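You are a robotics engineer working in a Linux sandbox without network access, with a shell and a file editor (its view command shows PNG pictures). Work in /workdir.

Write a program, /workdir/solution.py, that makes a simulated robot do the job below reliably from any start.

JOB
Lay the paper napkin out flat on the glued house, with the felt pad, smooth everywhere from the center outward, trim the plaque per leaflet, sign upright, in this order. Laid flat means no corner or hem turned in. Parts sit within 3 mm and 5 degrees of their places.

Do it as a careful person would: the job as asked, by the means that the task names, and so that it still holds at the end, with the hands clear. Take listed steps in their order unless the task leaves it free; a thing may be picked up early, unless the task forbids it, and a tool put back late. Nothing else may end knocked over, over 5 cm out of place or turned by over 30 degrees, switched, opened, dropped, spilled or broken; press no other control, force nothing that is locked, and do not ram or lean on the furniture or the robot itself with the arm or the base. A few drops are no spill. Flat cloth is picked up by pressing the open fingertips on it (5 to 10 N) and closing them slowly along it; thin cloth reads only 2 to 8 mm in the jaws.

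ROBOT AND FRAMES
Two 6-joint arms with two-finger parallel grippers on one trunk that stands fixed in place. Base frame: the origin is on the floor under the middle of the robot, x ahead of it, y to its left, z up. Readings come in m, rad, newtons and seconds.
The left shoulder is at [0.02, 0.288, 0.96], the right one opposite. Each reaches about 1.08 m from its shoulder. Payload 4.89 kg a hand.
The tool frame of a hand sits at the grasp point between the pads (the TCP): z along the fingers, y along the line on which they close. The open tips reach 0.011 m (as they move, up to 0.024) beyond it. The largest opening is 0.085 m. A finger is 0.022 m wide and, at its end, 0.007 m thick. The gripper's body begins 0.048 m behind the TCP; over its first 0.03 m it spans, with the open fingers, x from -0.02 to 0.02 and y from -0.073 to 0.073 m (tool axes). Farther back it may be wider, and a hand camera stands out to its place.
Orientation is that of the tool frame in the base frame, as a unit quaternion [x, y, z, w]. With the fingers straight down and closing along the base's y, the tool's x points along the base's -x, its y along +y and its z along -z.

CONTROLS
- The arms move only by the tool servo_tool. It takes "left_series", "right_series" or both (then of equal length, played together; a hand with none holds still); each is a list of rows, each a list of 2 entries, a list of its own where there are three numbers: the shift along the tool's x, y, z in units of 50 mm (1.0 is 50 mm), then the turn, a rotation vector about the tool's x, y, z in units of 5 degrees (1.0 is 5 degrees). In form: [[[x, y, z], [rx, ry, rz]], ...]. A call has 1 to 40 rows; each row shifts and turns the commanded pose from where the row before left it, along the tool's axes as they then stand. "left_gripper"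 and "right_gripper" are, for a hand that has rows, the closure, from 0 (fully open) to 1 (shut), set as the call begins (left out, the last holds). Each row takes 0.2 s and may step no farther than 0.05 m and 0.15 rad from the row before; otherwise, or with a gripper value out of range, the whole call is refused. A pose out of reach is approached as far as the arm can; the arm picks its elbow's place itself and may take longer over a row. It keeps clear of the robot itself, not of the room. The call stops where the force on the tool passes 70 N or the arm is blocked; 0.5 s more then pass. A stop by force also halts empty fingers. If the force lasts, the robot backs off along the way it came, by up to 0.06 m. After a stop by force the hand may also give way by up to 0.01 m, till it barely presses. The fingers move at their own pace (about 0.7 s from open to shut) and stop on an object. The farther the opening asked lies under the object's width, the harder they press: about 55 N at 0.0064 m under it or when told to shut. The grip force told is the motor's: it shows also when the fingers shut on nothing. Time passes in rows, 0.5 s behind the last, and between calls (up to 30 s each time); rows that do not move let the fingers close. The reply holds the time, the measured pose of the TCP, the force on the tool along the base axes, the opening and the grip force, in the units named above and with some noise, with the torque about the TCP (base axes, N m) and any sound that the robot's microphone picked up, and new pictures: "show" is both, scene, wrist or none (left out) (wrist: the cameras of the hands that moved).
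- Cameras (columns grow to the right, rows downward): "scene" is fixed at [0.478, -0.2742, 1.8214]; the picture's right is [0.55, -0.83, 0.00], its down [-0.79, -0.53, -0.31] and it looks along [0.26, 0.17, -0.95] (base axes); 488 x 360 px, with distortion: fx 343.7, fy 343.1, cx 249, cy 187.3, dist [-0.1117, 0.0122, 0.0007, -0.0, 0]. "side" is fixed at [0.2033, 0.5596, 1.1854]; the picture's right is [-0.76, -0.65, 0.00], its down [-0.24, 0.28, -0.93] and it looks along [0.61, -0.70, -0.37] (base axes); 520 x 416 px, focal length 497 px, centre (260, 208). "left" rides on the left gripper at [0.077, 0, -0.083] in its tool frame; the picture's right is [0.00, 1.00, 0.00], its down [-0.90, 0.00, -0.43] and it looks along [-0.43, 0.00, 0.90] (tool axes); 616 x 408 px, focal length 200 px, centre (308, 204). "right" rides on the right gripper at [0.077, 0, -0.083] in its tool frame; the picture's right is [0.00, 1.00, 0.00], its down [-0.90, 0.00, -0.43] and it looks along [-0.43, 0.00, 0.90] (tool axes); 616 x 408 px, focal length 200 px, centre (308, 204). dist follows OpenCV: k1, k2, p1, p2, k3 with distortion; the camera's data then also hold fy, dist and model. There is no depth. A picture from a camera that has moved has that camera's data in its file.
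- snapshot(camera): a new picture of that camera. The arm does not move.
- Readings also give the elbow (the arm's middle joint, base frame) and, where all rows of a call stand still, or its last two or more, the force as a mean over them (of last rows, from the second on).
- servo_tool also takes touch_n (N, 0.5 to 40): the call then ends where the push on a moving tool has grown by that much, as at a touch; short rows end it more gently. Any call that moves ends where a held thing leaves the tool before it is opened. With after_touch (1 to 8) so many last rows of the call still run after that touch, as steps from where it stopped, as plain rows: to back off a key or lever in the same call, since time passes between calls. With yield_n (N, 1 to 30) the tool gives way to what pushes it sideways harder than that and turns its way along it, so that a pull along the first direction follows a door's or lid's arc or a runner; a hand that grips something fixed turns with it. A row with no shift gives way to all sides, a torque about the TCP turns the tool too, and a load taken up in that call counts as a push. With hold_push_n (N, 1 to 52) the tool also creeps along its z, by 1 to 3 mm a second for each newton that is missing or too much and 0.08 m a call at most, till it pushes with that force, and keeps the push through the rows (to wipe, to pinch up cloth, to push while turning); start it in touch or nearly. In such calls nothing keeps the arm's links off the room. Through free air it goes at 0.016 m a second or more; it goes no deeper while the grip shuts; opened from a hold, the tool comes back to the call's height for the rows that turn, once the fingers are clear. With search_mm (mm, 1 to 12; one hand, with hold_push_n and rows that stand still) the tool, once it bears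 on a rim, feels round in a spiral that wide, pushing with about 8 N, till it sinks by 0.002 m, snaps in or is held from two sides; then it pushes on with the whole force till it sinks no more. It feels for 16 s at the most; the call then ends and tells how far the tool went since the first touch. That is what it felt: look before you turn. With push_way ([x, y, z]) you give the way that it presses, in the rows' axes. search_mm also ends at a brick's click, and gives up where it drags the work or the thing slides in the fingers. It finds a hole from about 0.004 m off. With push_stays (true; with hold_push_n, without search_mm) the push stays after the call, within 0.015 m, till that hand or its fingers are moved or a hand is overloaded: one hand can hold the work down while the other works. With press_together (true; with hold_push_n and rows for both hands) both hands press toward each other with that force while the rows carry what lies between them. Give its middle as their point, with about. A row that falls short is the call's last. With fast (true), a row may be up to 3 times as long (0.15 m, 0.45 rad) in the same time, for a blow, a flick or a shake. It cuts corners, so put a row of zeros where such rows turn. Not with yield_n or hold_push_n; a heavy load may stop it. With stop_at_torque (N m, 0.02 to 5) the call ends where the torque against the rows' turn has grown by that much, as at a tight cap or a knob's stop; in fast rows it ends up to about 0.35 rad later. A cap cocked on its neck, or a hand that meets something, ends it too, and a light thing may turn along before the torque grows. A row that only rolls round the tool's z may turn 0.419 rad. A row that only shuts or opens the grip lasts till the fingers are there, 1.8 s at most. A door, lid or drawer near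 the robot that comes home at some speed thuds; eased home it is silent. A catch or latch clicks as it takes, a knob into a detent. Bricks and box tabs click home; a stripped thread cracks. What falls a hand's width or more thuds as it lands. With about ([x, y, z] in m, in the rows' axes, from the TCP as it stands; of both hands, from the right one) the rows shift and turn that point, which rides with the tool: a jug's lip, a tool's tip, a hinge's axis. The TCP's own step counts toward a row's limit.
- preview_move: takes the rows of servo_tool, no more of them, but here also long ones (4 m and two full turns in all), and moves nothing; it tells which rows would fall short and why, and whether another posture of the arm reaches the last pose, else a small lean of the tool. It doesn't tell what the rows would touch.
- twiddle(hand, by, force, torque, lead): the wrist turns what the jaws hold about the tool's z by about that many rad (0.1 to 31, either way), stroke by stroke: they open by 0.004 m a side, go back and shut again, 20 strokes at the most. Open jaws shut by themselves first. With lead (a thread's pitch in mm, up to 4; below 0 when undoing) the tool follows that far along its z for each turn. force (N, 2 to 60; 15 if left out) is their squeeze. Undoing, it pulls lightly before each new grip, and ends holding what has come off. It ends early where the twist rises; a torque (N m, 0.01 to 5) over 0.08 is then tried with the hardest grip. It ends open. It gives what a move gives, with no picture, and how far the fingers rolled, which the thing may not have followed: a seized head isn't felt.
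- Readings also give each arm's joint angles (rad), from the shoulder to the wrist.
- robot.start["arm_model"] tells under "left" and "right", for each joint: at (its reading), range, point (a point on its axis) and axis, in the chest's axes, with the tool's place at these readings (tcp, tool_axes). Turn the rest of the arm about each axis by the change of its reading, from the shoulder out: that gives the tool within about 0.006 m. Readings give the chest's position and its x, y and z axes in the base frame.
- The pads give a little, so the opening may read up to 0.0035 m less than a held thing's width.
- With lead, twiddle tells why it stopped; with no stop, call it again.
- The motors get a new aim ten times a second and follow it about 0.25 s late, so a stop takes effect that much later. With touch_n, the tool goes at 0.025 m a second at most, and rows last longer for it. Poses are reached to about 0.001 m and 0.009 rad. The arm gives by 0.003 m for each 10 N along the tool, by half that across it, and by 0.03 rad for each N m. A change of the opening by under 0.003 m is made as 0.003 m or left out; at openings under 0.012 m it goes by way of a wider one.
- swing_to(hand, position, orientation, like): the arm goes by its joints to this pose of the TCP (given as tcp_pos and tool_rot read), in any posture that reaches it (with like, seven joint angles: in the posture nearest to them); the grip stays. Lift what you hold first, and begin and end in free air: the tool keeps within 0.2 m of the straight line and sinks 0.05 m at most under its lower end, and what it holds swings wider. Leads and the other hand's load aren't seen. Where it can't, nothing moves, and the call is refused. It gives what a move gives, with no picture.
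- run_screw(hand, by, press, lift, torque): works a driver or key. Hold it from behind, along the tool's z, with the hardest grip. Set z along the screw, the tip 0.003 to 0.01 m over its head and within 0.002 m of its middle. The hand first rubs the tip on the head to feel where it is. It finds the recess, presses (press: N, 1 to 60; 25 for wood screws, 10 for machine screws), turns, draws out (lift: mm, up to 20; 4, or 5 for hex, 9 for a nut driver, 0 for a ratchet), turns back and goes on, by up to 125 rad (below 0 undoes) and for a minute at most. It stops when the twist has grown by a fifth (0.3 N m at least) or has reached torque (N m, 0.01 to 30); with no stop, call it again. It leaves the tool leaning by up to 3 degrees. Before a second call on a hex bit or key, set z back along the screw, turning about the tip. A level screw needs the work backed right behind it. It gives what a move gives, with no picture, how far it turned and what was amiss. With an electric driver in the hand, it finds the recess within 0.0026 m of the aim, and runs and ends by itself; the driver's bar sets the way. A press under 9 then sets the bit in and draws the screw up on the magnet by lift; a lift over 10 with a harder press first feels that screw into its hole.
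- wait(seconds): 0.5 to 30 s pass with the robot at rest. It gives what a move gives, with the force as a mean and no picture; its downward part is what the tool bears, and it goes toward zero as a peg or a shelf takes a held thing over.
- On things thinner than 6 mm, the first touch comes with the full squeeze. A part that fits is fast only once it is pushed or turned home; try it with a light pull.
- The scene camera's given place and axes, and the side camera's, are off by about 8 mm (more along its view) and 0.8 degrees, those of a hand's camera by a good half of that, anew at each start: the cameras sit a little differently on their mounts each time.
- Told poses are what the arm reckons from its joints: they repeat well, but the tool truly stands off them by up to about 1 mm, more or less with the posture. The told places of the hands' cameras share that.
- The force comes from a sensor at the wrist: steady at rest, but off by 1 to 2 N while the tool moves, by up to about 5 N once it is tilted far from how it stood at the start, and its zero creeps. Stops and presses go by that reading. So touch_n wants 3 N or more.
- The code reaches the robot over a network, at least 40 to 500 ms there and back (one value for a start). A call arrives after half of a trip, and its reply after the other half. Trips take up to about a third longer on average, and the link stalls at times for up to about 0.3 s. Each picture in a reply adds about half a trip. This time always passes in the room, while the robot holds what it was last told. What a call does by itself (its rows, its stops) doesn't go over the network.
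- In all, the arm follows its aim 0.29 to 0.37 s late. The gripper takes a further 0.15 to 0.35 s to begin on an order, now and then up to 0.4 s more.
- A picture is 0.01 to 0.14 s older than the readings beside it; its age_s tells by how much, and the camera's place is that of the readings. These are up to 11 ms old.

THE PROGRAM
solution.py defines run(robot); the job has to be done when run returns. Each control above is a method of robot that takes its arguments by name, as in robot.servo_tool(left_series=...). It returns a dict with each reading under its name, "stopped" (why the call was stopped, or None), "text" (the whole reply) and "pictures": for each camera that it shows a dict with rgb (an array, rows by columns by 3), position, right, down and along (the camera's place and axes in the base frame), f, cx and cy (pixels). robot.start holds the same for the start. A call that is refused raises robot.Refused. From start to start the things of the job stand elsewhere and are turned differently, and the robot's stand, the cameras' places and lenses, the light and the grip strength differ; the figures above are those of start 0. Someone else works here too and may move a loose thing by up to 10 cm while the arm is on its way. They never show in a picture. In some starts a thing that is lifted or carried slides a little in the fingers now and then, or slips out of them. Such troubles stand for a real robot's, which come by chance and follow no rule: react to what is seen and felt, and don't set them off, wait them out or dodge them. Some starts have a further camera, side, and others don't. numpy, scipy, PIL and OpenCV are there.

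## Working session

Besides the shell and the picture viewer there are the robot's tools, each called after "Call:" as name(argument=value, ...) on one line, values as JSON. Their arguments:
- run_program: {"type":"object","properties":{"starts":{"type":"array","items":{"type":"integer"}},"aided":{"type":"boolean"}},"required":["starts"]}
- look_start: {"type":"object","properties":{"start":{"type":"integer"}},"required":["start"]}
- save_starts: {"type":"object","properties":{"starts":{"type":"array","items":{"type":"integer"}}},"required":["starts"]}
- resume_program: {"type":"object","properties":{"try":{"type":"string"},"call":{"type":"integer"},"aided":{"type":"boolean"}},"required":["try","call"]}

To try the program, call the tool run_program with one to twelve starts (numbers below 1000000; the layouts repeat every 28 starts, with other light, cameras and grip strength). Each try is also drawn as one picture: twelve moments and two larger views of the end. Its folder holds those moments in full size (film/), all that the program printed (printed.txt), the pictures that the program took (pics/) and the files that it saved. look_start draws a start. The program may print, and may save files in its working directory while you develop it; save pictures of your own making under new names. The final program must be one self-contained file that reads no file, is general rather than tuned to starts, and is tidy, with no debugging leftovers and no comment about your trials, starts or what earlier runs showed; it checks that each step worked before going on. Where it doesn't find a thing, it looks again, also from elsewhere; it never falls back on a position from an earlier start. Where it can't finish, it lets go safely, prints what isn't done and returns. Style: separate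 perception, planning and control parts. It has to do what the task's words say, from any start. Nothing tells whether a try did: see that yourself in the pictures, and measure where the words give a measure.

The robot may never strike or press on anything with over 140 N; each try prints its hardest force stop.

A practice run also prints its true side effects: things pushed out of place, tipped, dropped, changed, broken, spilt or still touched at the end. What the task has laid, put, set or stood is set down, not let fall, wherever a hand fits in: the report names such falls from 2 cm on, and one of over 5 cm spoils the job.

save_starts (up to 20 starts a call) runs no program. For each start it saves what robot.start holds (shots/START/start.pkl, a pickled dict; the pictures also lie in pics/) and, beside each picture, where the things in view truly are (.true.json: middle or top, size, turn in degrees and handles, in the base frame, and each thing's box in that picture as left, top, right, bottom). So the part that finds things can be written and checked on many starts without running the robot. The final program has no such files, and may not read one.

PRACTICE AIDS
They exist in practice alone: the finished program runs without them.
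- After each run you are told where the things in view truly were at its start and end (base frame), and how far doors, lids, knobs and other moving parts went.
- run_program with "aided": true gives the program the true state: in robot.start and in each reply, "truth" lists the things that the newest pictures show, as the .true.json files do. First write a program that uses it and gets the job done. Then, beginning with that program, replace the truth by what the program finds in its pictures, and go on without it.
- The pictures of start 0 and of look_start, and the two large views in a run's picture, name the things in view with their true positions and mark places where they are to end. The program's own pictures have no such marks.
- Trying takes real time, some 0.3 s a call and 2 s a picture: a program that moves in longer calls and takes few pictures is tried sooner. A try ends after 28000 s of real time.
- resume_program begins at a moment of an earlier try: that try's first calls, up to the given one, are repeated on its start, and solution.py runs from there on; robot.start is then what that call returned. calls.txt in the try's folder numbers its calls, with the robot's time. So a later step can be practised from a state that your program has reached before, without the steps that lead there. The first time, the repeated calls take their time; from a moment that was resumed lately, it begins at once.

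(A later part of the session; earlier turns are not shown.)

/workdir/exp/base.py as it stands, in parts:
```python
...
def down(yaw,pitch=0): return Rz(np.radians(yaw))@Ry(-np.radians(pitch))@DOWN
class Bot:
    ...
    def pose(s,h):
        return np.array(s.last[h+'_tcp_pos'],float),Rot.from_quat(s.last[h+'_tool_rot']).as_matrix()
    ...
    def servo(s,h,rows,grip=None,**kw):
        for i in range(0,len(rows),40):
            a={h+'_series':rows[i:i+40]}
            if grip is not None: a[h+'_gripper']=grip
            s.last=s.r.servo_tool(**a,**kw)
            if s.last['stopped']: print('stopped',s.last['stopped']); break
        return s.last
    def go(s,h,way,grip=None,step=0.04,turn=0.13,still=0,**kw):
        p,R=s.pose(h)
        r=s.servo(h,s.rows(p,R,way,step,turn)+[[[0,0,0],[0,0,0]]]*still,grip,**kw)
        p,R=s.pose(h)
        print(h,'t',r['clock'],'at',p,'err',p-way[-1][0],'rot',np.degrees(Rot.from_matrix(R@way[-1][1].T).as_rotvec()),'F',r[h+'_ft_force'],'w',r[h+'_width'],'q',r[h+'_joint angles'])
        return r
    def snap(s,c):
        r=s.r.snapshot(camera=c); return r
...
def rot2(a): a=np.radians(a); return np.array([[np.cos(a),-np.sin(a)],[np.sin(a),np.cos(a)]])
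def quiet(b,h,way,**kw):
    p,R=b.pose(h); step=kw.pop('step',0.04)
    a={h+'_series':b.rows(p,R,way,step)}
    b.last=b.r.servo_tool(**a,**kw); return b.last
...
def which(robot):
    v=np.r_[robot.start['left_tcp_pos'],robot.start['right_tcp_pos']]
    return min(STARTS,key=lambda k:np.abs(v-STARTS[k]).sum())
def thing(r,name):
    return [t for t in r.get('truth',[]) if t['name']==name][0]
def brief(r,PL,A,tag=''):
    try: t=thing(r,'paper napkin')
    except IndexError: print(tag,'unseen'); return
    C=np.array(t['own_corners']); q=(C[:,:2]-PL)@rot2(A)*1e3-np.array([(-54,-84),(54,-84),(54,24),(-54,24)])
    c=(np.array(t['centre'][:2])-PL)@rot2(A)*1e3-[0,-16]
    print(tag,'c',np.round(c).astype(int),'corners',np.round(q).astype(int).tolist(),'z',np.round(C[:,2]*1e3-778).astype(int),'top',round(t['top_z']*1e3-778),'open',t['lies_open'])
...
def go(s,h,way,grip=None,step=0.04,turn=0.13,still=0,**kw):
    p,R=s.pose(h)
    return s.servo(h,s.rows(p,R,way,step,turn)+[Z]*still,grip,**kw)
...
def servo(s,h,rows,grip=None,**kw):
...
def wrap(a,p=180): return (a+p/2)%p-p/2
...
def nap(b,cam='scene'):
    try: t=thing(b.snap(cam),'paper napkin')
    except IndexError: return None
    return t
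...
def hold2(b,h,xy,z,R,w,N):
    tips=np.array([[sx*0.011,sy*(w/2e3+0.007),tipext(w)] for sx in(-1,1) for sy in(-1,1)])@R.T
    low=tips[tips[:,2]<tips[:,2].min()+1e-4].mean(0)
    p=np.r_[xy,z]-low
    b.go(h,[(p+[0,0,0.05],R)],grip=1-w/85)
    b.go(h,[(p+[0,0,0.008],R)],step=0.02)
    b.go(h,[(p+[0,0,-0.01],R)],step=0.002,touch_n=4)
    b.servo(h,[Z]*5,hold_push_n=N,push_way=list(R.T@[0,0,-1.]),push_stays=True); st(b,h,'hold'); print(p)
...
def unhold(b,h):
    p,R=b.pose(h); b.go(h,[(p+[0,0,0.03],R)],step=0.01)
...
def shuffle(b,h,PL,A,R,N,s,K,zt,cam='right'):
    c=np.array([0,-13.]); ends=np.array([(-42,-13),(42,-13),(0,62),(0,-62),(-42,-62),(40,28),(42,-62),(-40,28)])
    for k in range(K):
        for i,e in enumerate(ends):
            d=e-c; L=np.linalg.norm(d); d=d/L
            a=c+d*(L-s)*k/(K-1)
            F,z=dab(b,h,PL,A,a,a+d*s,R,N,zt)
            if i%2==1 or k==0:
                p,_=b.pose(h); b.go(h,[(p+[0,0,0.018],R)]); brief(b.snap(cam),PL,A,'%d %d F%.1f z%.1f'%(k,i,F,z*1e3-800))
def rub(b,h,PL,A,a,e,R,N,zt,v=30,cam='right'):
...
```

Call:
resume_program(try="014_start8", call=47, aided=true)

```text
start 8: the program ran to its end; ended at 115 s after 15 calls; force stops 0; side effects: none; picture: runs/021_start8/film.png
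truly, at the start (base frame, m): paper napkin middle [0.732, 0.222, 0.741], its own corners [[0.664, 0.276, 0.74], [0.664, 0.168, 0.74], [0.772, 0.168, 0.74], [0.773, 0.276, 0.741]], 100% lying open; glued house top [0.775, 0.0, 0.778], turned -90.0 degrees; felt pad middle [0.786, 0.362, 0.759], turned -101.0 degrees; plaque middle [0.787, 0.0, 0.759], turned -90.0 degrees; roof slat middle [0.937, -0.246, 0.756], turned 132.0 degrees; roof slat middle [0.867, -0.412, 0.756], turned -168.0 degrees; chimney middle [0.724, -0.301, 0.755], turned -180.0 degrees; flat tree middle [0.774, -0.197, 0.753], turned 175.0 degrees; flat tree middle [0.785, -0.304, 0.753], turned -1.0 degrees; star middle [0.647, -0.288, 0.75], turned -20.0 degrees; snowflake disc middle [0.907, 0.202, 0.75], turned -117.0 degrees; noel sign middle [0.679, -0.18, 0.75], turned -20.0 degrees; gold tree middle [0.677, 0.407, 0.772], turned 180.0 degrees; tiny house middle [0.677, 0.475, 0.773], turned -84.0 degrees
truly, at the end (base frame, m): paper napkin middle [0.766, 0.0, 0.784], its own corners [[0.717, 0.054, 0.797], [0.703, -0.044, 0.804], [0.799, -0.052, 0.781], [0.801, 0.044, 0.787]], 85% lying open; glued house top [0.775, 0.0, 0.778], turned -90.0 degrees; felt pad middle [0.773, -0.015, 0.833], turned 180.0 degrees; plaque middle [0.787, 0.0, 0.759], turned -90.0 degrees; roof slat middle [0.937, -0.246, 0.756], turned 132.0 degrees; roof slat middle [0.867, -0.412, 0.756], turned -168.0 degrees; chimney middle [0.724, -0.301, 0.755], turned -180.0 degrees; flat tree middle [0.774, -0.197, 0.753], turned 175.0 degrees; flat tree middle [0.785, -0.304, 0.753], turned -1.0 degrees; star middle [0.647, -0.288, 0.75], turned -20.0 degrees; snowflake disc middle [0.907, 0.202, 0.75],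 turned -117.0 degrees; noel sign middle [0.679, -0.18, 0.75], turned -20.0 degrees; leaflet middle [1.093, 0.061, 0.873], turned -96.0 degrees; gold tree middle [0.677, 0.407, 0.772], turned 180.0 degrees
(0, -13)>(-15, -13) N4 F[0.8, -1.7, 4.9] went[ 0.  13.7  0. ] c [-8  0] corners [[-3, 8], [-12, 7], [-11, -6], [1, 1]] z [13 14  2  1] top 24 open 0.93
(0, -13)>(15, -13) N4 F[0.5, 2.8, 4.5] went[  0.  -14.2   0.2] c [ 0 -5] corners [[0, 14], [-10, 0], [-2, -12], [10, -10]] z [19 26  3  9] top 26 open 0.85
```

```bash
cd /workdir; cat >> exp/base.py <<'E'
def dab(b,h,PL,A,a,e,R,N,zt,rows=1):
    P=PL+rot2(A)@np.array(a)/1e3; E=PL+rot2(A)@np.array(e)/1e3
    off=-R[:,2]*0.042
    T=np.r_[P+off[:2],zt]; d=np.r_[E-P,0]
    b.go(h,[(T+[0,0,0.03],R)],step=0.03); b.go(h,[(T+[0,0,0.004],R)],step=0.015)
    b.go(h,[(T-[0,0,0.006],R)],step=0.0015,touch_n=3)
    way=list(R.T@[0,0,-1.])
    b.servo(h,[Z]*2,hold_push_n=N,push_way=way); p0,_=b.pose(h)
    b.servo(h,[[list(R.T@d/0.05/rows),[0,0,0]]]*rows,hold_push_n=N,push_way=way)
    F=b.last[h+'_ft_force'][2]; p,R1=b.pose(h)
    b.servo(h,[[list(R.T@[0,0,0.015]/0.05),[0,0,0]]]*2)
    return F,np.linalg.norm((p-p0)[:2])*1e3
E
cat > exp/e17.py <<'E'
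def run(robot):
    b=Bot(robot); h='left'
    PL,A=np.array([0.787,0.0]),-90
    b.go('right',[([0.74,-0.19,0.92],down(0,0)),([0.77,-0.15,0.88],down(-90,-62))])
    shuffle(b,h,PL,A,down(0,0),4,3,3,0.8205)
    b.go(h,[([0.787,0.12,0.86],down(0))]); b.snap('right')
E
sed -i "s/p,_=b.pose(h); b.go(h,\[(p+\[0,0,0.018\],R)\]); brief(b.snap(cam),PL,A,'%d %d F%.1f z%.1f'%(k,i,F,z\*1e3-800))/brief(b.snap(cam),PL,A,'%d %d F%.1f went%.1f'%(k,i,F,z))/" exp/base.py; grep -n "went%.1f" exp/base.py
cat exp/base.py exp/e17.py > solution.py
```

```text
207:                brief(b.snap(cam),PL,A,'%d %d F%.1f went%.1f'%(k,i,F,z))
```

Call:
resume_program(try="014_start8", call=47, aided=true)

```text
start 8: the program ran to its end; ended at 303 s after 163 calls; force stops 0; side effects: none; picture: runs/022_start8/film.png
truly, at the start (base frame, m): paper napkin middle [0.732, 0.222, 0.741], its own corners [[0.664, 0.276, 0.74], [0.664, 0.168, 0.74], [0.772, 0.168, 0.74], [0.773, 0.276, 0.741]], 100% lying open; glued house top [0.775, 0.0, 0.778], turned -90.0 degrees; felt pad middle [0.786, 0.362, 0.759], turned -101.0 degrees; plaque middle [0.787, 0.0, 0.759], turned -90.0 degrees; roof slat middle [0.937, -0.246, 0.756], turned 132.0 degrees; roof slat middle [0.867, -0.412, 0.756], turned -168.0 degrees; chimney middle [0.724, -0.301, 0.755], turned -180.0 degrees; flat tree middle [0.774, -0.197, 0.753], turned 175.0 degrees; flat tree middle [0.785, -0.304, 0.753], turned -1.0 degrees; star middle [0.647, -0.288, 0.75], turned -20.0 degrees; snowflake disc middle [0.907, 0.202, 0.75], turned -117.0 degrees; noel sign middle [0.679, -0.18, 0.75], turned -20.0 degrees; gold tree middle [0.677, 0.407, 0.772], turned 180.0 degrees; tiny house middle [0.677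, 0.475, 0.773], turned -84.0 degrees
truly, at the end (base frame, m): paper napkin middle [0.776, -0.027, 0.782], its own corners [[0.725, 0.001, 0.797], [0.718, -0.043, 0.785], [0.805, -0.062, 0.785], [0.802, -0.024, 0.794]], 47% lying open; glued house top [0.775, 0.0, 0.778], turned -90.0 degrees; felt pad middle [0.786, 0.12, 0.837], turned -180.0 degrees; plaque middle [0.787, 0.0, 0.759], turned -90.0 degrees; roof slat middle [0.937, -0.246, 0.756], turned 132.0 degrees; roof slat middle [0.867, -0.412, 0.756], turned -168.0 degrees; chimney middle [0.724, -0.301, 0.755], turned -180.0 degrees; flat tree middle [0.774, -0.197, 0.753], turned 175.0 degrees; flat tree middle [0.785, -0.304, 0.753], turned -1.0 degrees; star middle [0.647, -0.288, 0.75], turned -20.0 degrees; snowflake disc middle [0.907, 0.202, 0.75], turned -117.0 degrees; noel sign middle [0.679, -0.18, 0.75], turned -20.0 degrees; leaflet middle [1.093, 0.061, 0.873], turned -96.0 degrees; gold tree middle [0.677, 0.407, 0.772], turned 180.0 degrees; tiny house middle [0.677, 0.475, 0.773], turned -84.0 degrees; white tray middle [0.84, 0.525, 0.751], turned -90.0 degrees
0 0 F2.7 went2.7 c [-5  3] corners [[3, 1], [-6, 9], [-8, -4], [1, 1]] z [6 0 4 1] top 16 open 0.98
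0 1 F5.9 went2.7 c [-2  3] corners [[2, 4], [-2, 10], [-6, -2], [4, 0]] z [13  2  6 11] top 17 open 0.99
0 2 F4.3 went2.8 c [-3  4] corners [[2, 4], [-2, 12], [-8, 0], [2, 0]] z [13  0  3  7] top 16 open 0.97
0 3 F3.1 went2.8 c [-3  4] corners [[5, 5], [-3, 15], [-7, -3], [4, -1]] z [16  0  5  7] top 16 open 0.95
0 4 F3.2 went3.2 c [-4  3] corners [[5, 8], [-5, 13], [-8, -5], [5, -1]] z [19  1  5  9] top 19 open 0.93
0 5 F4.3 went3.2 c [9 6] corners [[15, 9], [9, 16], [-2, 1], [24, -3]] z [10  3 20 17] top 20 open 0.88
0 6 F4.4 went3.1 c [8 1] corners [[16, 11], [-2, 5], [0, -8], [36, -1]] z [49  0  7 38] top 49 open 0.76
0 7 F4.0 went2.1 c [-1  7] corners [[-1, 14], [-6, 13], [-6, -1], [17, 1]] z [ 9  0  7 19] top 19 open 0.89
1 1 F4.0 went2.5 c [6 7] corners [[7, 19], [-2, 22], [1, 0], [25, -2]] z [16 15  6 18] top 18 open 0.84
1 3 F2.6 went2.0 c [7 8] corners [[8, 21], [-9, 26], [0, 0], [25, -1]] z [13 25  7 13] top 25 open 0.76
1 5 F3.4 went2.9 c [13  7] corners [[14, 19], [-8, 23], [7, -3], [36, -3]] z [ 7 20  7 14] top 20 open 0.74
1 7 F5.0 went2.4 c [26  4] corners [[24, 21], [-2, 12], [22, -11], [52, -3]] z [ 9  7  9 14] top 14 open 0.72
2 1 F3.7 went2.8 c [35  5] corners [[29, 27], [-10, 12], [33, -16], [65, 0]] z [ 8 10 -2 14] top 14 open 0.69
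2 3 F4.2 went2.7 c [39  3] corners [[59, 23], [-9, 11], [29, -13], [69, -8]] z [  5  10 -11  24] top 24 open 0.57
2 5 F2.5 went2.9 c [27  5] corners [[55, 19], [-9, 17], [8, -5], [78, -9]] z [15 11  7 16] top 20 open 0.45
2 7 F3.1 went2.7 c [27  5] corners [[53, 22], [-11, 15], [8, -6], [78, -9]] z [19  7  7 16] top 20 open 0.47
```

```bash
cd /workdir; cat > exp/e19.py <<'E'
def run(robot):
    b=Bot(robot); h='left'
    PL,A=np.array([0.787,0.0]),-90
    b.go('right',[([0.74,-0.19,0.92],down(0,0)),([0.77,-0.15,0.88],down(-90,-62))])
    R=down(0); P=PL+rot2(A)@[0,-0.013]
    b.go(h,[([*P,0.84],R)]); b.go(h,[([*P,0.8245],R)],step=0.005)
    s=''
    for k in range(22):
        r=b.servo(h,[[[0,0,0.0003/0.05],[0,0,0]],Z,Z,Z,Z]); F=r.get(h+'_mean force',r[h+'_ft_force'])
        s+='%.1f:%.1f '%(r[h+'_tcp_pos'][2]*1e3-800,F[2])
        if k%4==3: print(s); s=''; brief(b.snap('right'),PL,A)
        if F[2]>8: break
    print(s)
    b.go(h,[([*P,0.85],R)],step=0.01); brief(b.snap('right'),PL,A)
    c=np.array([0,-13.])
    for e in [(-25,-13),(25,-13),(0,25),(0,-50),(-42,-13),(42,-13),(0,62),(0,-62),(-42,-62),(40,28),(42,-62),(-40,28)]:
        F,w=dab(b,h,PL,A,e,e,R,4,0.8205); brief(b.snap('right'),PL,A,'%s F%.1f'%(e,F))
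E
cat exp/base.py exp/e19.py > solution.py
```

```text
(no output)
```

Call:
resume_program(try="014_start8", call=47, aided=true)

```text
start 8: the program ran to its end; ended at 251 s after 116 calls; force stops 0; side effects: none; picture: runs/023_start8/film.png
truly, at the start (base frame, m): paper napkin middle [0.732, 0.222, 0.741], its own corners [[0.664, 0.276, 0.74], [0.664, 0.168, 0.74], [0.772, 0.168, 0.74], [0.773, 0.276, 0.741]], 100% lying open; glued house top [0.775, 0.0, 0.778], turned -90.0 degrees; felt pad middle [0.786, 0.362, 0.759], turned -101.0 degrees; plaque middle [0.787, 0.0, 0.759], turned -90.0 degrees; roof slat middle [0.937, -0.246, 0.756], turned 132.0 degrees; roof slat middle [0.867, -0.412, 0.756], turned -168.0 degrees; chimney middle [0.724, -0.301, 0.755], turned -180.0 degrees; flat tree middle [0.774, -0.197, 0.753], turned 175.0 degrees; flat tree middle [0.785, -0.304, 0.753], turned -1.0 degrees; star middle [0.647, -0.288, 0.75], turned -20.0 degrees; snowflake disc middle [0.907, 0.202, 0.75], turned -117.0 degrees; noel sign middle [0.679, -0.18, 0.75], turned -20.0 degrees; gold tree middle [0.677, 0.407, 0.772], turned 180.0 degrees; tiny house middle [0.677, 0.475, 0.773], turned -84.0 degrees
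truly, at the end (base frame, m): paper napkin middle [0.774, -0.003, 0.78], its own corners [[0.708, 0.048, 0.789], [0.714, -0.051, 0.782], [0.809, -0.051, 0.783], [0.809, 0.032, 0.781]], 89% lying open; glued house top [0.775, 0.0, 0.778], turned -90.0 degrees; felt pad middle [0.815, 0.04, 0.826], turned -180.0 degrees; plaque middle [0.787, 0.0, 0.759], turned -90.0 degrees; roof slat middle [0.937, -0.246, 0.756], turned 132.0 degrees; roof slat middle [0.867, -0.412, 0.756], turned -168.0 degrees; chimney middle [0.724, -0.301, 0.755], turned -180.0 degrees; flat tree middle [0.774, -0.197, 0.753], turned 175.0 degrees; flat tree middle [0.785, -0.304, 0.753], turned -1.0 degrees; star middle [0.647, -0.288, 0.75], turned -20.0 degrees; snowflake disc middle [0.907, 0.202, 0.75], turned -117.0 degrees; noel sign middle [0.679, -0.18, 0.75], turned -20.0 degrees; leaflet middle [1.093, 0.061, 0.873], turned -96.0 degrees; gold tree middle [0.677, 0.407, 0.772], turned 180.0 degrees
24.4:0.5 24.4:0.5 23.2:0.3 23.2:0.3 
 c [0 2] corners [[4, 0], [3, 9], [-2, -2], [1, 1]] z [0 3 2 3] top 6 open 1.0
23.2:0.3 22.3:0.4 22.3:0.4 22.4:0.5 
 c [0 2] corners [[4, 0], [3, 9], [-2, -2], [1, 1]] z [0 1 2 2] top 6 open 1.0
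22.4:0.5 21.2:0.5 21.2:0.5 21.2:0.5 
 c [0 2] corners [[4, 0], [3, 9], [-2, -2], [1, 1]] z [0 4 2 1] top 6 open 1.0
20.8:1.1 20.7:2.0 20.7:2.1 20.7:2.5 
 c [0 2] corners [[4, 0], [3, 9], [-2, -2], [1, 1]] z [2 7 2 1] top 7 open 1.0
20.8:2.8 20.9:3.0 20.7:4.8 20.7:4.9 
 c [0 2] corners [[4, 0], [3, 9], [-2, -2], [1, 1]] z [2 7 2 1] top 7 open 1.0
20.7:4.8 20.7:6.9 
 c [0 2] corners [[4, 0], [3, 9], [-2, -2], [1, 1]] z [0 2 2 2] top 6 open 1.0
(-25, -13) F5.0 c [0 2] corners [[4, 0], [3, 9], [-2, -2], [1, 1]] z [0 2 2 2] top 6 open 1.0
(25, -13) F3.0 c [1 2] corners [[4, 0], [3, 8], [-3, -2], [1, 1]] z [0 2 6 4] top 7 open 1.0
(0, 25) F4.1 c [1 2] corners [[4, 0], [3, 8], [-3, -2], [1, 1]] z [0 2 6 4] top 7 open 1.0
(0, -50) F4.2 c [1 2] corners [[6, 2], [4, 10], [-3, -2], [1, 1]] z [ 5 10  6  2] top 11 open 1.0
(-42, -13) F4.0 c [1 2] corners [[5, 2], [4, 10], [-3, -2], [4, 0]] z [ 3 10  6  3] top 11 open 1.0
(42, -13) F3.1 c [2 2] corners [[5, 2], [4, 10], [-2, -2], [4, 0]] z [3 7 4 3] top 9 open 1.0
(0, 62) F5.1 c [2 2] corners [[5, 2], [4, 10], [-2, -2], [4, 0]] z [3 7 4 3] top 9 open 1.0
(0, -62) F4.2 c [2 2] corners [[5, 2], [4, 10], [-2, -2], [4, 0]] z [3 9 4 3] top 10 open 1.0
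(-42, -62) F4.4 c [2 3] corners [[6, 2], [4, 10], [-2, -2], [4, 0]] z [ 5 10  4  3] top 10 open 1.0
(40, 28) F4.8 c [2 3] corners [[6, 2], [4, 10], [-2, -2], [4, 0]] z [ 5 10  4  3] top 10 open 1.0
(42, -62) F3.2 c [1 3] corners [[6, 2], [-3, 11], [-3, -2], [4, 0]] z [4 2 5 3] top 11 open 0.97
(-40, 28) F3.4 c [3 3] corners [[6, 5], [-3, 11], [-3, -2], [22, -2]] z [11  4  5  3] top 11 open 0.89
```

```bash
cd /workdir; cat >> exp/base.py <<'E'
def edge(b,h,PL,A,a,e,yaw,N,tilt,v=40,cam='right',up=0.042):
    # a,e: path of the contact edge; tilt>0 leading edge down, about the closing axis
    P=PL+rot2(A)@np.array(a)/1e3; E=PL+rot2(A)@np.array(e)/1e3
    R=down(yaw); d=np.r_[E-P,0]; s=R[:,0]*np.sign(R[:,0]@d)
    Q=Rot.from_rotvec(np.cross([0,0,1],s)*np.radians(tilt)).as_matrix(); R=Q@R
    T=np.r_[P,0.7787]+Q@(np.array([0,0,up])-s*0.025*np.sign(tilt))
    p,_=b.pose(h)
    b.go(h,[(T+[0,0,0.03],R)]); b.go(h,[(T+[0,0,0.005],R)],step=0.015)
    b.go(h,[(T-[0,0,0.01],R)],step=0.002,touch_n=3)
    way=list(R.T@[0,0,-1.])
    b.servo(h,[Z]*3,hold_push_n=N,push_way=way); p,R1=b.pose(h)
    r=quiet(b,h,[(p+d,R1)],step=v*0.2/1e3,hold_push_n=N,push_way=way)
    F=r[h+'_ft_force']; zz=r[h+'_tcp_pos'][2]-T[2]
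    b.servo(h,[[list(R.T@[0,0,0.015]/0.05),[0,0,0]]]*2)
    brief(b.snap(cam),PL,A,'%s>%s N%s t%s F%s z%.4f'%(a,e,N,tilt,F,zz))
E
cat > exp/e20.py <<'E'
def run(robot):
    b=Bot(robot); h='left'
    PL,A=np.array([0.787,0.0]),-90
    b.go(h,[([0.787,0.09,0.86],down(-90))])
    R=down(-90,-62)
    b.go('right',[([0.74,-0.17,0.92],down(0,0)),([0.77,-0.15,0.88],R)])
    hold2(b,'right',PL+rot2(A)@[0.04,-0.013],0.778,R,50,10)
    edge(b,h,PL,A,(-20,-13),(-52,-13),-90,4,12)
    edge(b,h,PL,A,(-20,-35),(-52,-45),-90,4,12)
    edge(b,h,PL,A,(-20,10),(-52,20),-90,4,12)
    edge(b,h,PL,A,(0,-13),(-52,-13),-90,4,-12)
    edge(b,h,PL,A,(0,-35),(-52,-45),-90,4,-12)
    unhold(b,'right'); brief(b.snap('right'),PL,A)
E
cat exp/base.py exp/e20.py > solution.py
```

```text
(no output)
```

Call:
resume_program(try="014_start8", call=47, aided=true)

```text
start 8: the program ran to its end; ended at 159 s after 43 calls; force stops 0; side effects: ply is still touched; picture: runs/024_start8/film.png
truly, at the start (base frame, m): paper napkin middle [0.732, 0.222, 0.741], its own corners [[0.664, 0.276, 0.74], [0.664, 0.168, 0.74], [0.772, 0.168, 0.74], [0.773, 0.276, 0.741]], 100% lying open; glued house top [0.775, 0.0, 0.778], turned -90.0 degrees; felt pad middle [0.786, 0.362, 0.759], turned -101.0 degrees; plaque middle [0.787, 0.0, 0.759], turned -90.0 degrees; roof slat middle [0.937, -0.246, 0.756], turned 132.0 degrees; roof slat middle [0.867, -0.412, 0.756], turned -168.0 degrees; chimney middle [0.724, -0.301, 0.755], turned -180.0 degrees; flat tree middle [0.774, -0.197, 0.753], turned 175.0 degrees; flat tree middle [0.785, -0.304, 0.753], turned -1.0 degrees; star middle [0.647, -0.288, 0.75], turned -20.0 degrees; snowflake disc middle [0.907, 0.202, 0.75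], turned -117.0 degrees; noel sign middle [0.679, -0.18, 0.75], turned -20.0 degrees; gold tree middle [0.677, 0.407, 0.772], turned 180.0 degrees; tiny house middle [0.677, 0.475, 0.773], turned -84.0 degrees
truly, at the end (base frame, m): paper napkin middle [0.776, -0.011, 0.79], its own corners [[0.746, 0.04, 0.783], [0.725, -0.039, 0.804], [0.795, -0.059, 0.782], [0.807, 0.034, 0.781]], 58% lying open; glued house top [0.776, 0.0, 0.778], turned -90.0 degrees; felt pad middle [0.742, 0.073, 0.829], turned 90.0 degrees; plaque middle [0.788, 0.0, 0.759], turned -90.0 degrees; roof slat middle [0.937, -0.246, 0.756], turned 132.0 degrees; roof slat middle [0.867, -0.412, 0.756], turned -168.0 degrees; chimney middle [0.724, -0.301, 0.755], turned -180.0 degrees; flat tree middle [0.774, -0.197, 0.753], turned 175.0 degrees; flat tree middle [0.785, -0.304, 0.753], turned -1.0 degrees; star middle [0.647, -0.288, 0.75], turned -20.0 degrees; snowflake disc middle [0.907, 0.202, 0.75], turned -117.0 degrees; noel sign middle [0.679, -0.18, 0.75], turned -20.0 degrees; leaflet middle [1.093, 0.061, 0.873], turned -96.0 degrees; gold tree middle [0.677, 0.407, 0.772], turned 180.0 degrees; tiny house middle [0.677, 0.475, 0.773], turned -84.0 degrees
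hold 107.8 [0.7743, -0.0533, 0.7981] F [0.4, 2.3, 8.7] T [-0.24, -0.11, 0.08] w 0.0506 0.4 None []
[ 0.774  -0.0532  0.7975]
(-20, -13)>(-52, -13) N4 t12 F[-0.9, -3.5, 4.7] z0.0000 c [4 5] corners [[12, 14], [0, 24], [-2, -1], [6, -3]] z [ 7 15  0  8] top 24 open 0.87
(-20, -35)>(-52, -45) N4 t12 F[0.2, -2.1, 2.2] z-0.0012 c [6 9] corners [[7, 40], [-13, 21], [-2, -1], [12, 2]] z [7 7 0 1] top 19 open 0.72
(-20, 10)>(-52, 20) N4 t12 F[-1.5, -4.5, 4.8] z-0.0010 c [4 9] corners [[10, 43], [-14, 21], [-5, -1], [6, -4]] z [10  1  5  5] top 12 open 0.68
(0, -13)>(-52, -13) N4 t-12 F[1.3, 0.6, 4.1] z-0.0009 c [4 4] corners [[11, 36], [-13, 21], [-6, -2], [4, -13]] z [9 1 5 3] top 18 open 0.64
(0, -35)>(-52, -45) N4 t-12 F[1.8, -1.1, 4.4] z-0.0010 c [5 7] corners [[9, 41], [-15, 22], [-6, -2], [9, -6]] z [5 0 5 1] top 28 open 0.63
 c [11  5] corners [[14, 43], [-15, 22], [5, -16], [20, -4]] z [ 5 26  4  3] top 38 open 0.58
```

```bash
cd /workdir; cat > exp/e21.py <<'E'
def run(robot):
    b=Bot(robot); h='left'; k=which(robot)
    # grasp z, cross grip, gripper value; (axis, force, hold_push)
    zg,cross,g,V={1:(0.782,0,1,[(1,5,0),(0,5,0),(1,20,0),(0,20,0),(1,40,1),(0,40,1)]),
       4:(0.782,0,0.655,[(1,4,1),(0,4,1),(1,4,0),(0,4,0)]),
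       5:(0.772,90,1,[(1,4,1),(0,4,1),(1,4,0),(0,4,0),(0,20,1)]),
       }[k]
    t0=thing(robot.start,'paper napkin')
    home=np.array(t0['own_corners'])[:,:2].mean(0)
    b.go('right',[([0.72,-0.2,0.95],down(60,10)),([0.72,0.02,0.93],down(85,25))])
    t=thing(robot.start,'felt pad'); xy=t['centre'][:2]; yaw=wrap(t['yaw']+cross)
    b.go(h,[([*xy,0.88],down(yaw))],grip=0.1)
    b.go(h,[([*xy,zg],down(yaw))],step=0.02,still=2)
    b.servo(h,[Z]*4,grip=g); print(b.last['left_width'],b.last['left_finger_force'])
    b.go(h,[([*xy,0.85],down(yaw))],step=0.02)
    for ax,N,hp in V:
        out=[]
        for rep in range(3):
            K=np.array(t0['own_corners'])[:,:2]; C=K.mean(0)
            if np.abs(C-home).max()>0.04: break
            d=np.array([1.,0,0])*(1 if C[0]<=home[0] else -1)
            R=down(0 if ax==0 else -90)
            P=np.r_[C+[0.01,0],zg]
            b.go(h,[(P+[0,0,0.03],R)],turn=0.14)
            b.go(h,[(P+[0,0,0.006],R)])
            b.go(h,[(P-[0,0,0.01],R)],step=0.002,touch_n=3)
            b.servo(h,[Z]*8,hold_push_n=N)
            r=b.servo(h,[[list(R.T@d*0.004/0.05),[0,0,0]]]*2,**({'hold_push_n':N} if hp else {}))
            b.servo(h,[[[0,0,-0.3],[0,0,0]]]*3)
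            t=nap(b,'right') or nap(b)
            m=(np.array(t['own_corners'])[:,:2].mean(0)-C)*1e3*d[0]
            out.append('%4d,%4d top%2d F%.0f'%(m[0],m[1],t['top_z']*1e3-740,r[h+'_ft_force'][2])); t0=t
        print((ax,N,hp),' | '.join(out))
E
cat exp/base.py exp/e21.py > solution.py
```

```text
(no output)
```

Call:
run_program(starts=[1,4,5], aided=true)

```text
start 1: the program ran to its end; ended at 49 s after 33 calls; force stops 0; side effects: none; picture: runs/025_start1/film.png
truly, at the start (base frame, m): paper napkin middle [0.732, 0.222, 0.741], its own corners [[0.664, 0.276, 0.74], [0.664, 0.168, 0.74], [0.772, 0.168, 0.74], [0.773, 0.276, 0.741]], 100% lying open; glued house top [0.793, -0.001, 0.778], turned -95.0 degrees; felt pad middle [0.857, 0.266, 0.759], turned -132.0 degrees; plaque middle [0.805, -0.002, 0.759], turned -95.0 degrees; roof slat middle [0.87, -0.259, 0.756], turned 80.0 degrees; roof slat middle [0.719, -0.481, 0.756], turned 167.0 degrees; chimney middle [0.642, -0.357, 0.755], turned -8.0 degrees; flat tree middle [0.774, -0.243, 0.753], turned -72.0 degrees; flat tree middle [0.731, -0.349, 0.753], turned 28.0 degrees; star middle [0.673, -0.212, 0.75], turned -96.0 degrees; snowflake disc middle [0.72, 0.314, 0.75], turned -100.0 degrees; noel sign middle [0.952, -0.396, 0.75], turned 171.0 degrees; gold tree middle [0.677, 0.407, 0.772], turned 180.0 degrees; tiny house middle [0.677, 0.475, 0.773], turned -84.0 degrees
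truly, at the end (base frame, m): paper napkin middle [0.778, 0.134, 0.76], its own corners [[0.729, 0.198, 0.743], [0.709, 0.097, 0.772], [0.785, 0.088, 0.777], [0.831, 0.169, 0.75]], 88% lying open; glued house top [0.793, -0.001, 0.778], turned -95.0 degrees; felt pad middle [0.759, 0.209, 0.802], turned -180.0 degrees; plaque middle [0.805, -0.002, 0.759], turned -95.0 degrees; roof slat middle [0.87, -0.259, 0.756], turned 80.0 degrees; roof slat middle [0.719, -0.481, 0.756], turned 167.0 degrees; chimney middle [0.642, -0.357, 0.755], turned -8.0 degrees; flat tree middle [0.774, -0.243, 0.753], turned -72.0 degrees; flat tree middle [0.731, -0.349, 0.753], turned 28.0 degrees; star middle [0.673, -0.212, 0.75], turned -96.0 degrees; snowflake disc middle [0.72, 0.314, 0.75], turned -100.0 degrees; noel sign middle [0.952, -0.396, 0.75], turned 171.0 degrees; gold tree middle [0.677, 0.407, 0.772], turned 180.0 degrees; tiny house middle [0.677, 0.475, 0.773], turned -84.0 degrees; white tray middle [0.84, 0.525, 0.751], turned -90.0 degrees; favor base middle [0.675, 0.58, 0.753], turned -90.0 degrees
0.028 42.3
(1, 5, 0)   10,  -4 top 7 F3 |   18,   0 top26 F4 |   46,  -9 top26 F7
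(0, 5, 0)   -6,  71 top49 F4
(1, 20, 0) 
(0, 20, 0) 
(1, 40, 1) 
(0, 40, 1)

start 4: the program ran to its end; ended at 140 s after 89 calls; force stops 0; side effects: none; picture: runs/025_start4/film.png
truly, at the start (base frame, m): paper napkin middle [0.732, 0.222, 0.741], its own corners [[0.664, 0.276, 0.74], [0.664, 0.168, 0.74], [0.772, 0.168, 0.74], [0.773, 0.276, 0.741]], 100% lying open; glued house top [0.797, -0.001, 0.778], turned -91.0 degrees; felt pad middle [0.797, 0.327, 0.759], turned 149.0 degrees; plaque middle [0.809, -0.002, 0.759], turned -91.0 degrees; roof slat middle [0.644, -0.235, 0.756], turned 111.0 degrees; roof slat middle [0.805, -0.454, 0.756], turned -83.0 degrees; chimney middle [0.682, -0.473, 0.755], turned 59.0 degrees; flat tree middle [0.928, -0.213, 0.753], turned -66.0 degrees; flat tree middle [0.891, -0.331, 0.753], turned 125.0 degrees; star middle [0.693, -0.367, 0.75], turned -150.0 degrees; snowflake disc middle [0.664, 0.339, 0.75], turned -132.0 degrees; noel sign middle [0.749, -0.261, 0.75], turned -117.0 degrees
truly, at the end (base frame, m): paper napkin middle [0.733, 0.221, 0.741], its own corners [[0.665, 0.274, 0.74], [0.665, 0.166, 0.74], [0.774, 0.167, 0.74], [0.774, 0.275, 0.741]], 100% lying open; glued house top [0.797, -0.001, 0.778], turned -91.0 degrees; felt pad middle [0.797, 0.327, 0.759], turned 149.0 degrees; plaque middle [0.809, -0.002, 0.759], turned -91.0 degrees; roof slat middle [0.644, -0.235, 0.756], turned 111.0 degrees; roof slat middle [0.805, -0.454, 0.756], turned -83.0 degrees; chimney middle [0.682, -0.473, 0.755], turned 59.0 degrees; flat tree middle [0.928, -0.213, 0.753], turned -66.0 degrees; flat tree middle [0.891, -0.331, 0.753], turned 125.0 degrees; star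 middle [0.693, -0.367, 0.75], turned -150.0 degrees; snowflake disc middle [0.664, 0.339, 0.75], turned -132.0 degrees; noel sign middle [0.749, -0.261, 0.75], turned -117.0 degrees; gold tree middle [0.677, 0.407, 0.772], turned 180.0 degrees; tiny house middle [0.677, 0.475, 0.773], turned -84.0 degrees; white tray middle [0.84, 0.525, 0.751], turned -90.0 degrees; favor base middle [0.675, 0.58, 0.753], turned -90.0 degrees
0.0295 0.1
(1, 4, 1)    7,  -1 top 3 F4 |    7,   0 top 3 F5 |    7,   0 top 3 F4
(0, 4, 1)    8,   0 top 3 F5 |    8,   0 top 3 F2 |    7,   0 top 3 F5
(1, 4, 0)    7,   0 top 3 F4 |    7,   0 top 3 F5 |    7,   0 top 3 F4
(0, 4, 0)    7,   0 top 3 F6 |    7,   0 top 3 F4 |    8,   0 top 3 F8

start 5: the program ran to its end; ended at 24 s after 12 calls; force stops 0; side effects: none; picture: runs/025_start5/film.png
truly, at the start (base frame, m): paper napkin middle [0.732, 0.222, 0.741], its own corners [[0.664, 0.276, 0.74], [0.664, 0.168, 0.74], [0.772, 0.168, 0.74], [0.773, 0.276, 0.741]], 100% lying open; glued house top [0.753, 0.012, 0.778], turned -92.0 degrees; felt pad middle [0.85, 0.346, 0.759], turned 143.0 degrees; plaque middle [0.765, 0.012, 0.759], turned -92.0 degrees; roof slat middle [0.633, -0.208, 0.756], turned -87.0 degrees; roof slat middle [0.778, -0.456, 0.756], turned -169.0 degrees; chimney middle [0.709, -0.346, 0.755], turned -44.0 degrees; flat tree middle [0.773, -0.193, 0.753], turned -178.0 degrees; flat tree middle [0.883, -0.365, 0.753], turned 95.0 degrees; star middle [0.885, -0.197, 0.75], turned -171.0 degrees; snowflake disc middle [0.726, 0.334, 0.75], turned 167.0 degrees; noel sign middle [0.692, -0.2, 0.75], turned -87.0 degrees; gold tree middle [0.677, 0.407, 0.772], turned 180.0 degrees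; tiny house middle [0.677, 0.475, 0.773], turned -84.0 degrees
truly, at the end (base frame, m): paper napkin middle [0.827, 0.222, 0.742], its own corners [[0.758, 0.274, 0.744], [0.76, 0.168, 0.741], [0.866, 0.168, 0.741], [0.867, 0.276, 0.74]], 100% lying open; glued house top [0.753, 0.012, 0.778], turned -92.0 degrees; felt pad middle [0.736, 0.22, 0.803], turned 0.0 degrees; plaque middle [0.765, 0.012, 0.759], turned -92.0 degrees; roof slat middle [0.633, -0.208, 0.756], turned -87.0 degrees; roof slat middle [0.778, -0.456, 0.756], turned -169.0 degrees; chimney middle [0.709, -0.346, 0.755], turned -44.0 degrees; flat tree middle [0.773, -0.193, 0.753], turned -178.0 degrees; flat tree middle [0.883, -0.365, 0.753], turned 95.0 degrees; star middle [0.885, -0.197, 0.75], turned -171.0 degrees; snowflake disc middle [0.726, 0.334, 0.75], turned 167.0 degrees; noel sign middle [0.692, -0.2, 0.75], turned -87.0 degrees; gold tree middle [0.677, 0.407, 0.772], turned 180.0 degrees; tiny house middle [0.677, 0.475, 0.773], turned -84.0 degrees; white tray middle [0.84, 0.525, 0.751], turned -90.0 degrees; favor base middle [0.675, 0.58, 0.753], turned -90.0 degrees
0.0479 34.5
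(1, 4, 1)   94,   0 top 9 F5
(0, 4, 1) 
(1, 4, 0) 
(0, 4, 0) 
(0, 20, 1)
```

```bash
cd /workdir; python3 - <<'E'
s=open('exp/e21.py').read()
a=s.index("    zg,cross,g,V="); b=s.index("[k]\n")+4
s=s[:a]+"""    zg,cross,g,V={1:(0.782,0,0.68,[(1,4,1),(0,4,1),(1,8,1),(0,8,1)]),
       4:(0.770,0,0.685,[(0,4,1),(1,4,1),(0,8,1),(1,8,1)]),
       5:(0.792,0,1,[(0,4,1),(1,4,1),(0,30,1),(1,30,1)]),
       }[k]
"""+s[b:]
open('exp/e21.py','w').write(s)
E
cat exp/base.py exp/e21.py > solution.py
```

```text
(no output)
```

Call:
run_program(starts=[1,4,5], aided=true)

```text
start 1: the program ran to its end; ended at 129 s after 89 calls; force stops 0; side effects: none; picture: runs/026_start1/film.png
truly, at the start (base frame, m): paper napkin middle [0.732, 0.222, 0.741], its own corners [[0.664, 0.276, 0.74], [0.664, 0.168, 0.74], [0.772, 0.168, 0.74], [0.773, 0.276, 0.741]], 100% lying open; glued house top [0.793, -0.001, 0.778], turned -95.0 degrees; felt pad middle [0.857, 0.266, 0.759], turned -132.0 degrees; plaque middle [0.805, -0.002, 0.759], turned -95.0 degrees; roof slat middle [0.87, -0.259, 0.756], turned 80.0 degrees; roof slat middle [0.719, -0.481, 0.756], turned 167.0 degrees; chimney middle [0.642, -0.357, 0.755], turned -8.0 degrees; flat tree middle [0.774, -0.243, 0.753], turned -72.0 degrees; flat tree middle [0.731, -0.349, 0.753], turned 28.0 degrees; star middle [0.673, -0.212, 0.75], turned -96.0 degrees; snowflake disc middle [0.72, 0.314, 0.75], turned -100.0 degrees; noel sign middle [0.952, -0.396, 0.75], turned 171.0 degrees; gold tree middle [0.677, 0.407, 0.772], turned 180.0 degrees; tiny house middle [0.677, 0.475, 0.773], turned -84.0 degrees
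truly, at the end (base frame, m): paper napkin middle [0.733, 0.223, 0.741], its own corners [[0.664, 0.276, 0.74], [0.666, 0.168, 0.74], [0.774, 0.169, 0.74], [0.773, 0.277, 0.741]], 100% lying open; glued house top [0.793, -0.001, 0.778], turned -95.0 degrees; felt pad middle [0.731, 0.222, 0.801], turned -180.0 degrees; plaque middle [0.805, -0.002, 0.759], turned -95.0 degrees; roof slat middle [0.87, -0.259, 0.756], turned 80.0 degrees; roof slat middle [0.719, -0.481, 0.756], turned 167.0 degrees; chimney middle [0.642, -0.357, 0.755], turned -8.0 degrees; flat tree middle [0.774, -0.243, 0.753], turned -72.0 degrees; flat tree middle [0.731, -0.349, 0.753], turned 28.0 degrees; star middle [0.673, -0.212, 0.75], turned -96.0 degrees; snowflake disc middle [0.72, 0.314, 0.75], turned -100.0 degrees; noel sign middle [0.952, -0.396, 0.75], turned 171.0 degrees; gold tree middle [0.677, 0.407, 0.772], turned 180.0 degrees; tiny house middle [0.677, 0.475, 0.773], turned -84.0 degrees; white tray middle [0.84, 0.525, 0.751], turned -90.0 degrees; favor base middle [0.675, 0.58, 0.753], turned -90.0 degrees
0.028 0.6
(1, 4, 1)    7,   0 top 3 F3 |    7,   0 top 3 F4 |    7,   0 top 3 F2
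(0, 4, 1)    6,   0 top 3 F5 |    6,   0 top 3 F5 |    6,   0 top 3 F3
(1, 8, 1)    7,   0 top 3 F6 |    7,   0 top 3 F9 |    6,   0 top 3 F7
(0, 8, 1)    7,   0 top 3 F9 |    6,   0 top 3 F7 |    6,   0 top 3 F10

start 4: the program ran to its end; ended at 132 s after 89 calls; force stops 0; side effects: none; picture: runs/026_start4/film.png
truly, at the start (base frame, m): paper napkin middle [0.732, 0.222, 0.741], its own corners [[0.664, 0.276, 0.74], [0.664, 0.168, 0.74], [0.772, 0.168, 0.74], [0.773, 0.276, 0.741]], 100% lying open; glued house top [0.797, -0.001, 0.778], turned -91.0 degrees; felt pad middle [0.797, 0.327, 0.759], turned 149.0 degrees; plaque middle [0.809, -0.002, 0.759], turned -91.0 degrees; roof slat middle [0.644, -0.235, 0.756], turned 111.0 degrees; roof slat middle [0.805, -0.454, 0.756], turned -83.0 degrees; chimney middle [0.682, -0.473, 0.755], turned 59.0 degrees; flat tree middle [0.928, -0.213, 0.753], turned -66.0 degrees; flat tree middle [0.891, -0.331, 0.753], turned 125.0 degrees; star middle [0.693, -0.367, 0.75], turned -150.0 degrees; snowflake disc middle [0.664, 0.339, 0.75], turned -132.0 degrees; noel sign middle [0.749, -0.261, 0.75], turned -117.0 degrees
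truly, at the end (base frame, m): paper napkin middle [0.731, 0.221, 0.741], its own corners [[0.663, 0.275, 0.74], [0.663, 0.167, 0.74], [0.772, 0.168, 0.74], [0.771, 0.275, 0.741]], 100% lying open; glued house top [0.797, -0.001, 0.778], turned -91.0 degrees; felt pad middle [0.726, 0.221, 0.801], turned 90.0 degrees; plaque middle [0.809, -0.002, 0.759], turned -91.0 degrees; roof slat middle [0.644, -0.235, 0.756], turned 111.0 degrees; roof slat middle [0.805, -0.454, 0.756], turned -83.0 degrees; chimney middle [0.682, -0.473, 0.755], turned 59.0 degrees; flat tree middle [0.928, -0.213, 0.753], turned -66.0 degrees; flat tree middle [0.891, -0.331, 0.753], turned 125.0 degrees; star middle [0.693, -0.367, 0.75], turned -150.0 degrees; snowflake disc middle [0.664, 0.339, 0.75], turned -132.0 degrees; noel sign middle [0.749, -0.261, 0.75], turned -117.0 degrees; gold tree middle [0.677, 0.407, 0.772], turned 180.0 degrees; tiny house middle [0.677, 0.475, 0.773], turned -84.0 degrees; white tray middle [0.84, 0.525, 0.751], turned -90.0 degrees; favor base middle [0.675, 0.58, 0.753], turned -90.0 degrees
0.0281 2.1
(0, 4, 1)    6,  -1 top 3 F5 |    7,   0 top 3 F4 |    6,   0 top 3 F3
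(1, 4, 1)    7,   0 top 3 F4 |    7,   0 top 3 F4 |    7,   0 top 3 F2
(0, 8, 1)    7,   0 top 3 F8 |    7,   0 top 3 F8 |    7,   0 top 3 F9
(1, 8, 1)    7,   0 top 3 F6 |    7,   0 top 3 F6 |    6,   0 top 3 F7

start 5: the program ran to its end; ended at 30 s after 19 calls; force stops 0; side effects: none; picture: runs/026_start5/film.png
truly, at the start (base frame, m): paper napkin middle [0.732, 0.222, 0.741], its own corners [[0.664, 0.276, 0.74], [0.664, 0.168, 0.74], [0.772, 0.168, 0.74], [0.773, 0.276, 0.741]], 100% lying open; glued house top [0.753, 0.012, 0.778], turned -92.0 degrees; felt pad middle [0.85, 0.346, 0.759], turned 143.0 degrees; plaque middle [0.765, 0.012, 0.759], turned -92.0 degrees; roof slat middle [0.633, -0.208, 0.756], turned -87.0 degrees; roof slat middle [0.778, -0.456, 0.756], turned -169.0 degrees; chimney middle [0.709, -0.346, 0.755], turned -44.0 degrees; flat tree middle [0.773, -0.193, 0.753], turned -178.0 degrees; flat tree middle [0.883, -0.365, 0.753], turned 95.0 degrees; star middle [0.885, -0.197, 0.75], turned -171.0 degrees; snowflake disc middle [0.726, 0.334, 0.75], turned 167.0 degrees; noel sign middle [0.692, -0.2, 0.75], turned -87.0 degrees; gold tree middle [0.677, 0.407, 0.772], turned 180.0 degrees; tiny house middle [0.677, 0.475, 0.773], turned -84.0 degrees
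truly, at the end (base frame, m): paper napkin middle [0.733, 0.28, 0.744], its own corners [[0.665, 0.329, 0.74], [0.669, 0.225, 0.743], [0.777, 0.232, 0.741], [0.766, 0.327, 0.74]], 99% lying open; glued house top [0.753, 0.012, 0.778], turned -92.0 degrees; felt pad middle [0.726, 0.253, 0.802], turned 180.0 degrees; plaque middle [0.765, 0.012, 0.759], turned -92.0 degrees; roof slat middle [0.633, -0.208, 0.756], turned -87.0 degrees; roof slat middle [0.778, -0.456, 0.756], turned -169.0 degrees; chimney middle [0.709, -0.346, 0.755], turned -44.0 degrees; flat tree middle [0.773, -0.193, 0.753], turned -178.0 degrees; flat tree middle [0.883, -0.365, 0.753], turned 95.0 degrees; star middle [0.885, -0.197, 0.75], turned -171.0 degrees; snowflake disc middle [0.726, 0.334, 0.75], turned 167.0 degrees; noel sign middle [0.692, -0.2, 0.75], turned -87.0 degrees; gold tree middle [0.677, 0.407, 0.772], turned 180.0 degrees; tiny house middle [0.677, 0.475, 0.773], turned -84.0 degrees; white tray middle [0.84, 0.525, 0.751], turned -90.0 degrees; favor base middle [0.675, 0.58, 0.753], turned -90.0 degrees
0.028 34.4
(0, 4, 1)    6,  30 top 3 F6 |    5, -25 top18 F6
(1, 4, 1) 
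(0, 30, 1) 
(1, 30, 1)
```

```bash
cd /workdir; cat > exp/e18.py <<'E'
def run(robot):
    b=Bot(robot); h='left'
    PL,A=np.array([0.787,0.0]),-90
    b.go('right',[([0.74,-0.19,0.92],down(0,0)),([0.77,-0.15,0.88],down(-90,-62))])
    b.servo(h,[Z]*4,grip=0.688); print(b.last['left_width'],b.last['left_finger_force'])
    R=down(0)
    for a,e,N in (((0,-13),(-10,-13),4),((0,-13),(10,-13),4),((0,-13),(0,-3),4),((0,-13),(0,-23),4),((0,-13),(-40,-13),4),((0,-13),(40,-13),4),
        ((0,-13),(0,50),4),((0,-13),(0,-60),4)):
        if not rub(b,h,PL,A,a,e,R,N,0.8205): break
E
cat exp/base.py exp/e18.py > solution.py
```

```text
(no output)
```

Call:
resume_program(try="014_start8", call=47, aided=true)

```text
start 8: the program ran to its end; ended at 127 s after 23 calls; force stops 0; side effects: none; picture: runs/027_start8/film.png
truly, at the start (base frame, m): paper napkin middle [0.732, 0.222, 0.741], its own corners [[0.664, 0.276, 0.74], [0.664, 0.168, 0.74], [0.772, 0.168, 0.74], [0.773, 0.276, 0.741]], 100% lying open; glued house top [0.775, 0.0, 0.778], turned -90.0 degrees; felt pad middle [0.786, 0.362, 0.759], turned -101.0 degrees; plaque middle [0.787, 0.0, 0.759], turned -90.0 degrees; roof slat middle [0.937, -0.246, 0.756], turned 132.0 degrees; roof slat middle [0.867, -0.412, 0.756], turned -168.0 degrees; chimney middle [0.724, -0.301, 0.755], turned -180.0 degrees; flat tree middle [0.774, -0.197, 0.753], turned 175.0 degrees; flat tree middle [0.785, -0.304, 0.753], turned -1.0 degrees; star middle [0.647, -0.288, 0.75], turned -20.0 degrees; snowflake disc middle [0.907, 0.202, 0.75], turned -117.0 degrees; noel sign middle [0.679, -0.18, 0.75], turned -20.0 degrees; gold tree middle [0.677, 0.407, 0.772], turned 180.0 degrees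; tiny house middle [0.677, 0.475, 0.773], turned -84.0 degrees
truly, at the end (base frame, m): paper napkin middle [0.79, -0.002, 0.782], its own corners [[0.729, 0.045, 0.795], [0.735, -0.058, 0.784], [0.827, -0.045, 0.779], [0.816, 0.046, 0.787]], 84% lying open; glued house top [0.775, 0.0, 0.778], turned -90.0 degrees; felt pad middle [0.803, 0.0, 0.798], turned -177.0 degrees; plaque middle [0.787, 0.0, 0.759], turned -90.0 degrees; roof slat middle [0.937, -0.246, 0.756], turned 132.0 degrees; roof slat middle [0.867, -0.412, 0.756], turned -168.0 degrees; chimney middle [0.724, -0.301, 0.755], turned -180.0 degrees; flat tree middle [0.774, -0.197, 0.753], turned 175.0 degrees; flat tree middle [0.785, -0.304, 0.753], turned -1.0 degrees; star middle [0.647, -0.288, 0.75], turned -20.0 degrees; snowflake disc middle [0.907, 0.202, 0.75], turned -117.0 degrees; noel sign middle [0.679, -0.18, 0.75], turned -20.0 degrees; leaflet middle [1.093, 0.061, 0.873], turned -96.0 degrees; gold tree middle [0.677, 0.407, 0.772], turned 180.0 degrees
0.0269 0.0
(0, -13)>(-10, -13) N4 F[0.4, -1.3, 3.5] went[-0.7  9.2  0.1] c [-7  7] corners [[-4, 13], [-7, 17], [-14, -1], [1, 3]] z [14 11  8  8] top 20 open 0.91
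(0, -13)>(10, -13) N4 F[0.5, 2.1, 4.4] went[  0.1 -10.9   0. ] c [ 1 11] corners [[6, 15], [4, 22], [-7, 6], [6, 0]] z [10  1  4  8] top 19 open 0.93
(0, -13)>(0, -3) N4 F[-1.6, 0.0, 4.8] went[10.  -0.3  0. ] c [ 2 19] corners [[9, 26], [4, 32], [-9, 16], [8, 5]] z [17  6  1  9] top 24 open 0.84
```

```bash
cd /workdir; cat > exp/e18.py <<'E'
def run(robot):
    b=Bot(robot); h='left'
    PL,A=np.array([0.787,0.0]),-90
    b.servo(h,[Z]*6,grip=0.69); print(b.last['left_width'],b.last['left_finger_force'])
    p,R=b.pose(h); b.go(h,[(p+[0,0,0.07],R)],step=0.01)
    b.go('right',[([0.74,-0.19,0.92],down(0,0)),([0.77,-0.15,0.88],down(-90,-62))])
    R=down(0)
    b.go(h,[([*PL,0.86],R)],step=0.02); print(b.last['left_width'],b.last['left_finger_force'])
    for a,e,N in (((0,-13),(-10,-13),4),((0,-13),(10,-13),4),((0,-13),(0,-3),4),((0,-13),(0,-23),4),((0,-13),(-40,-13),4),((0,-13),(40,-13),4),
        ((0,-13),(0,50),4),((0,-13),(0,-60),4)):
        if not rub(b,h,PL,A,a,e,R,N,0.8205): break
E
cat exp/base.py exp/e18.py > solution.py
```

```text
(no output)
```

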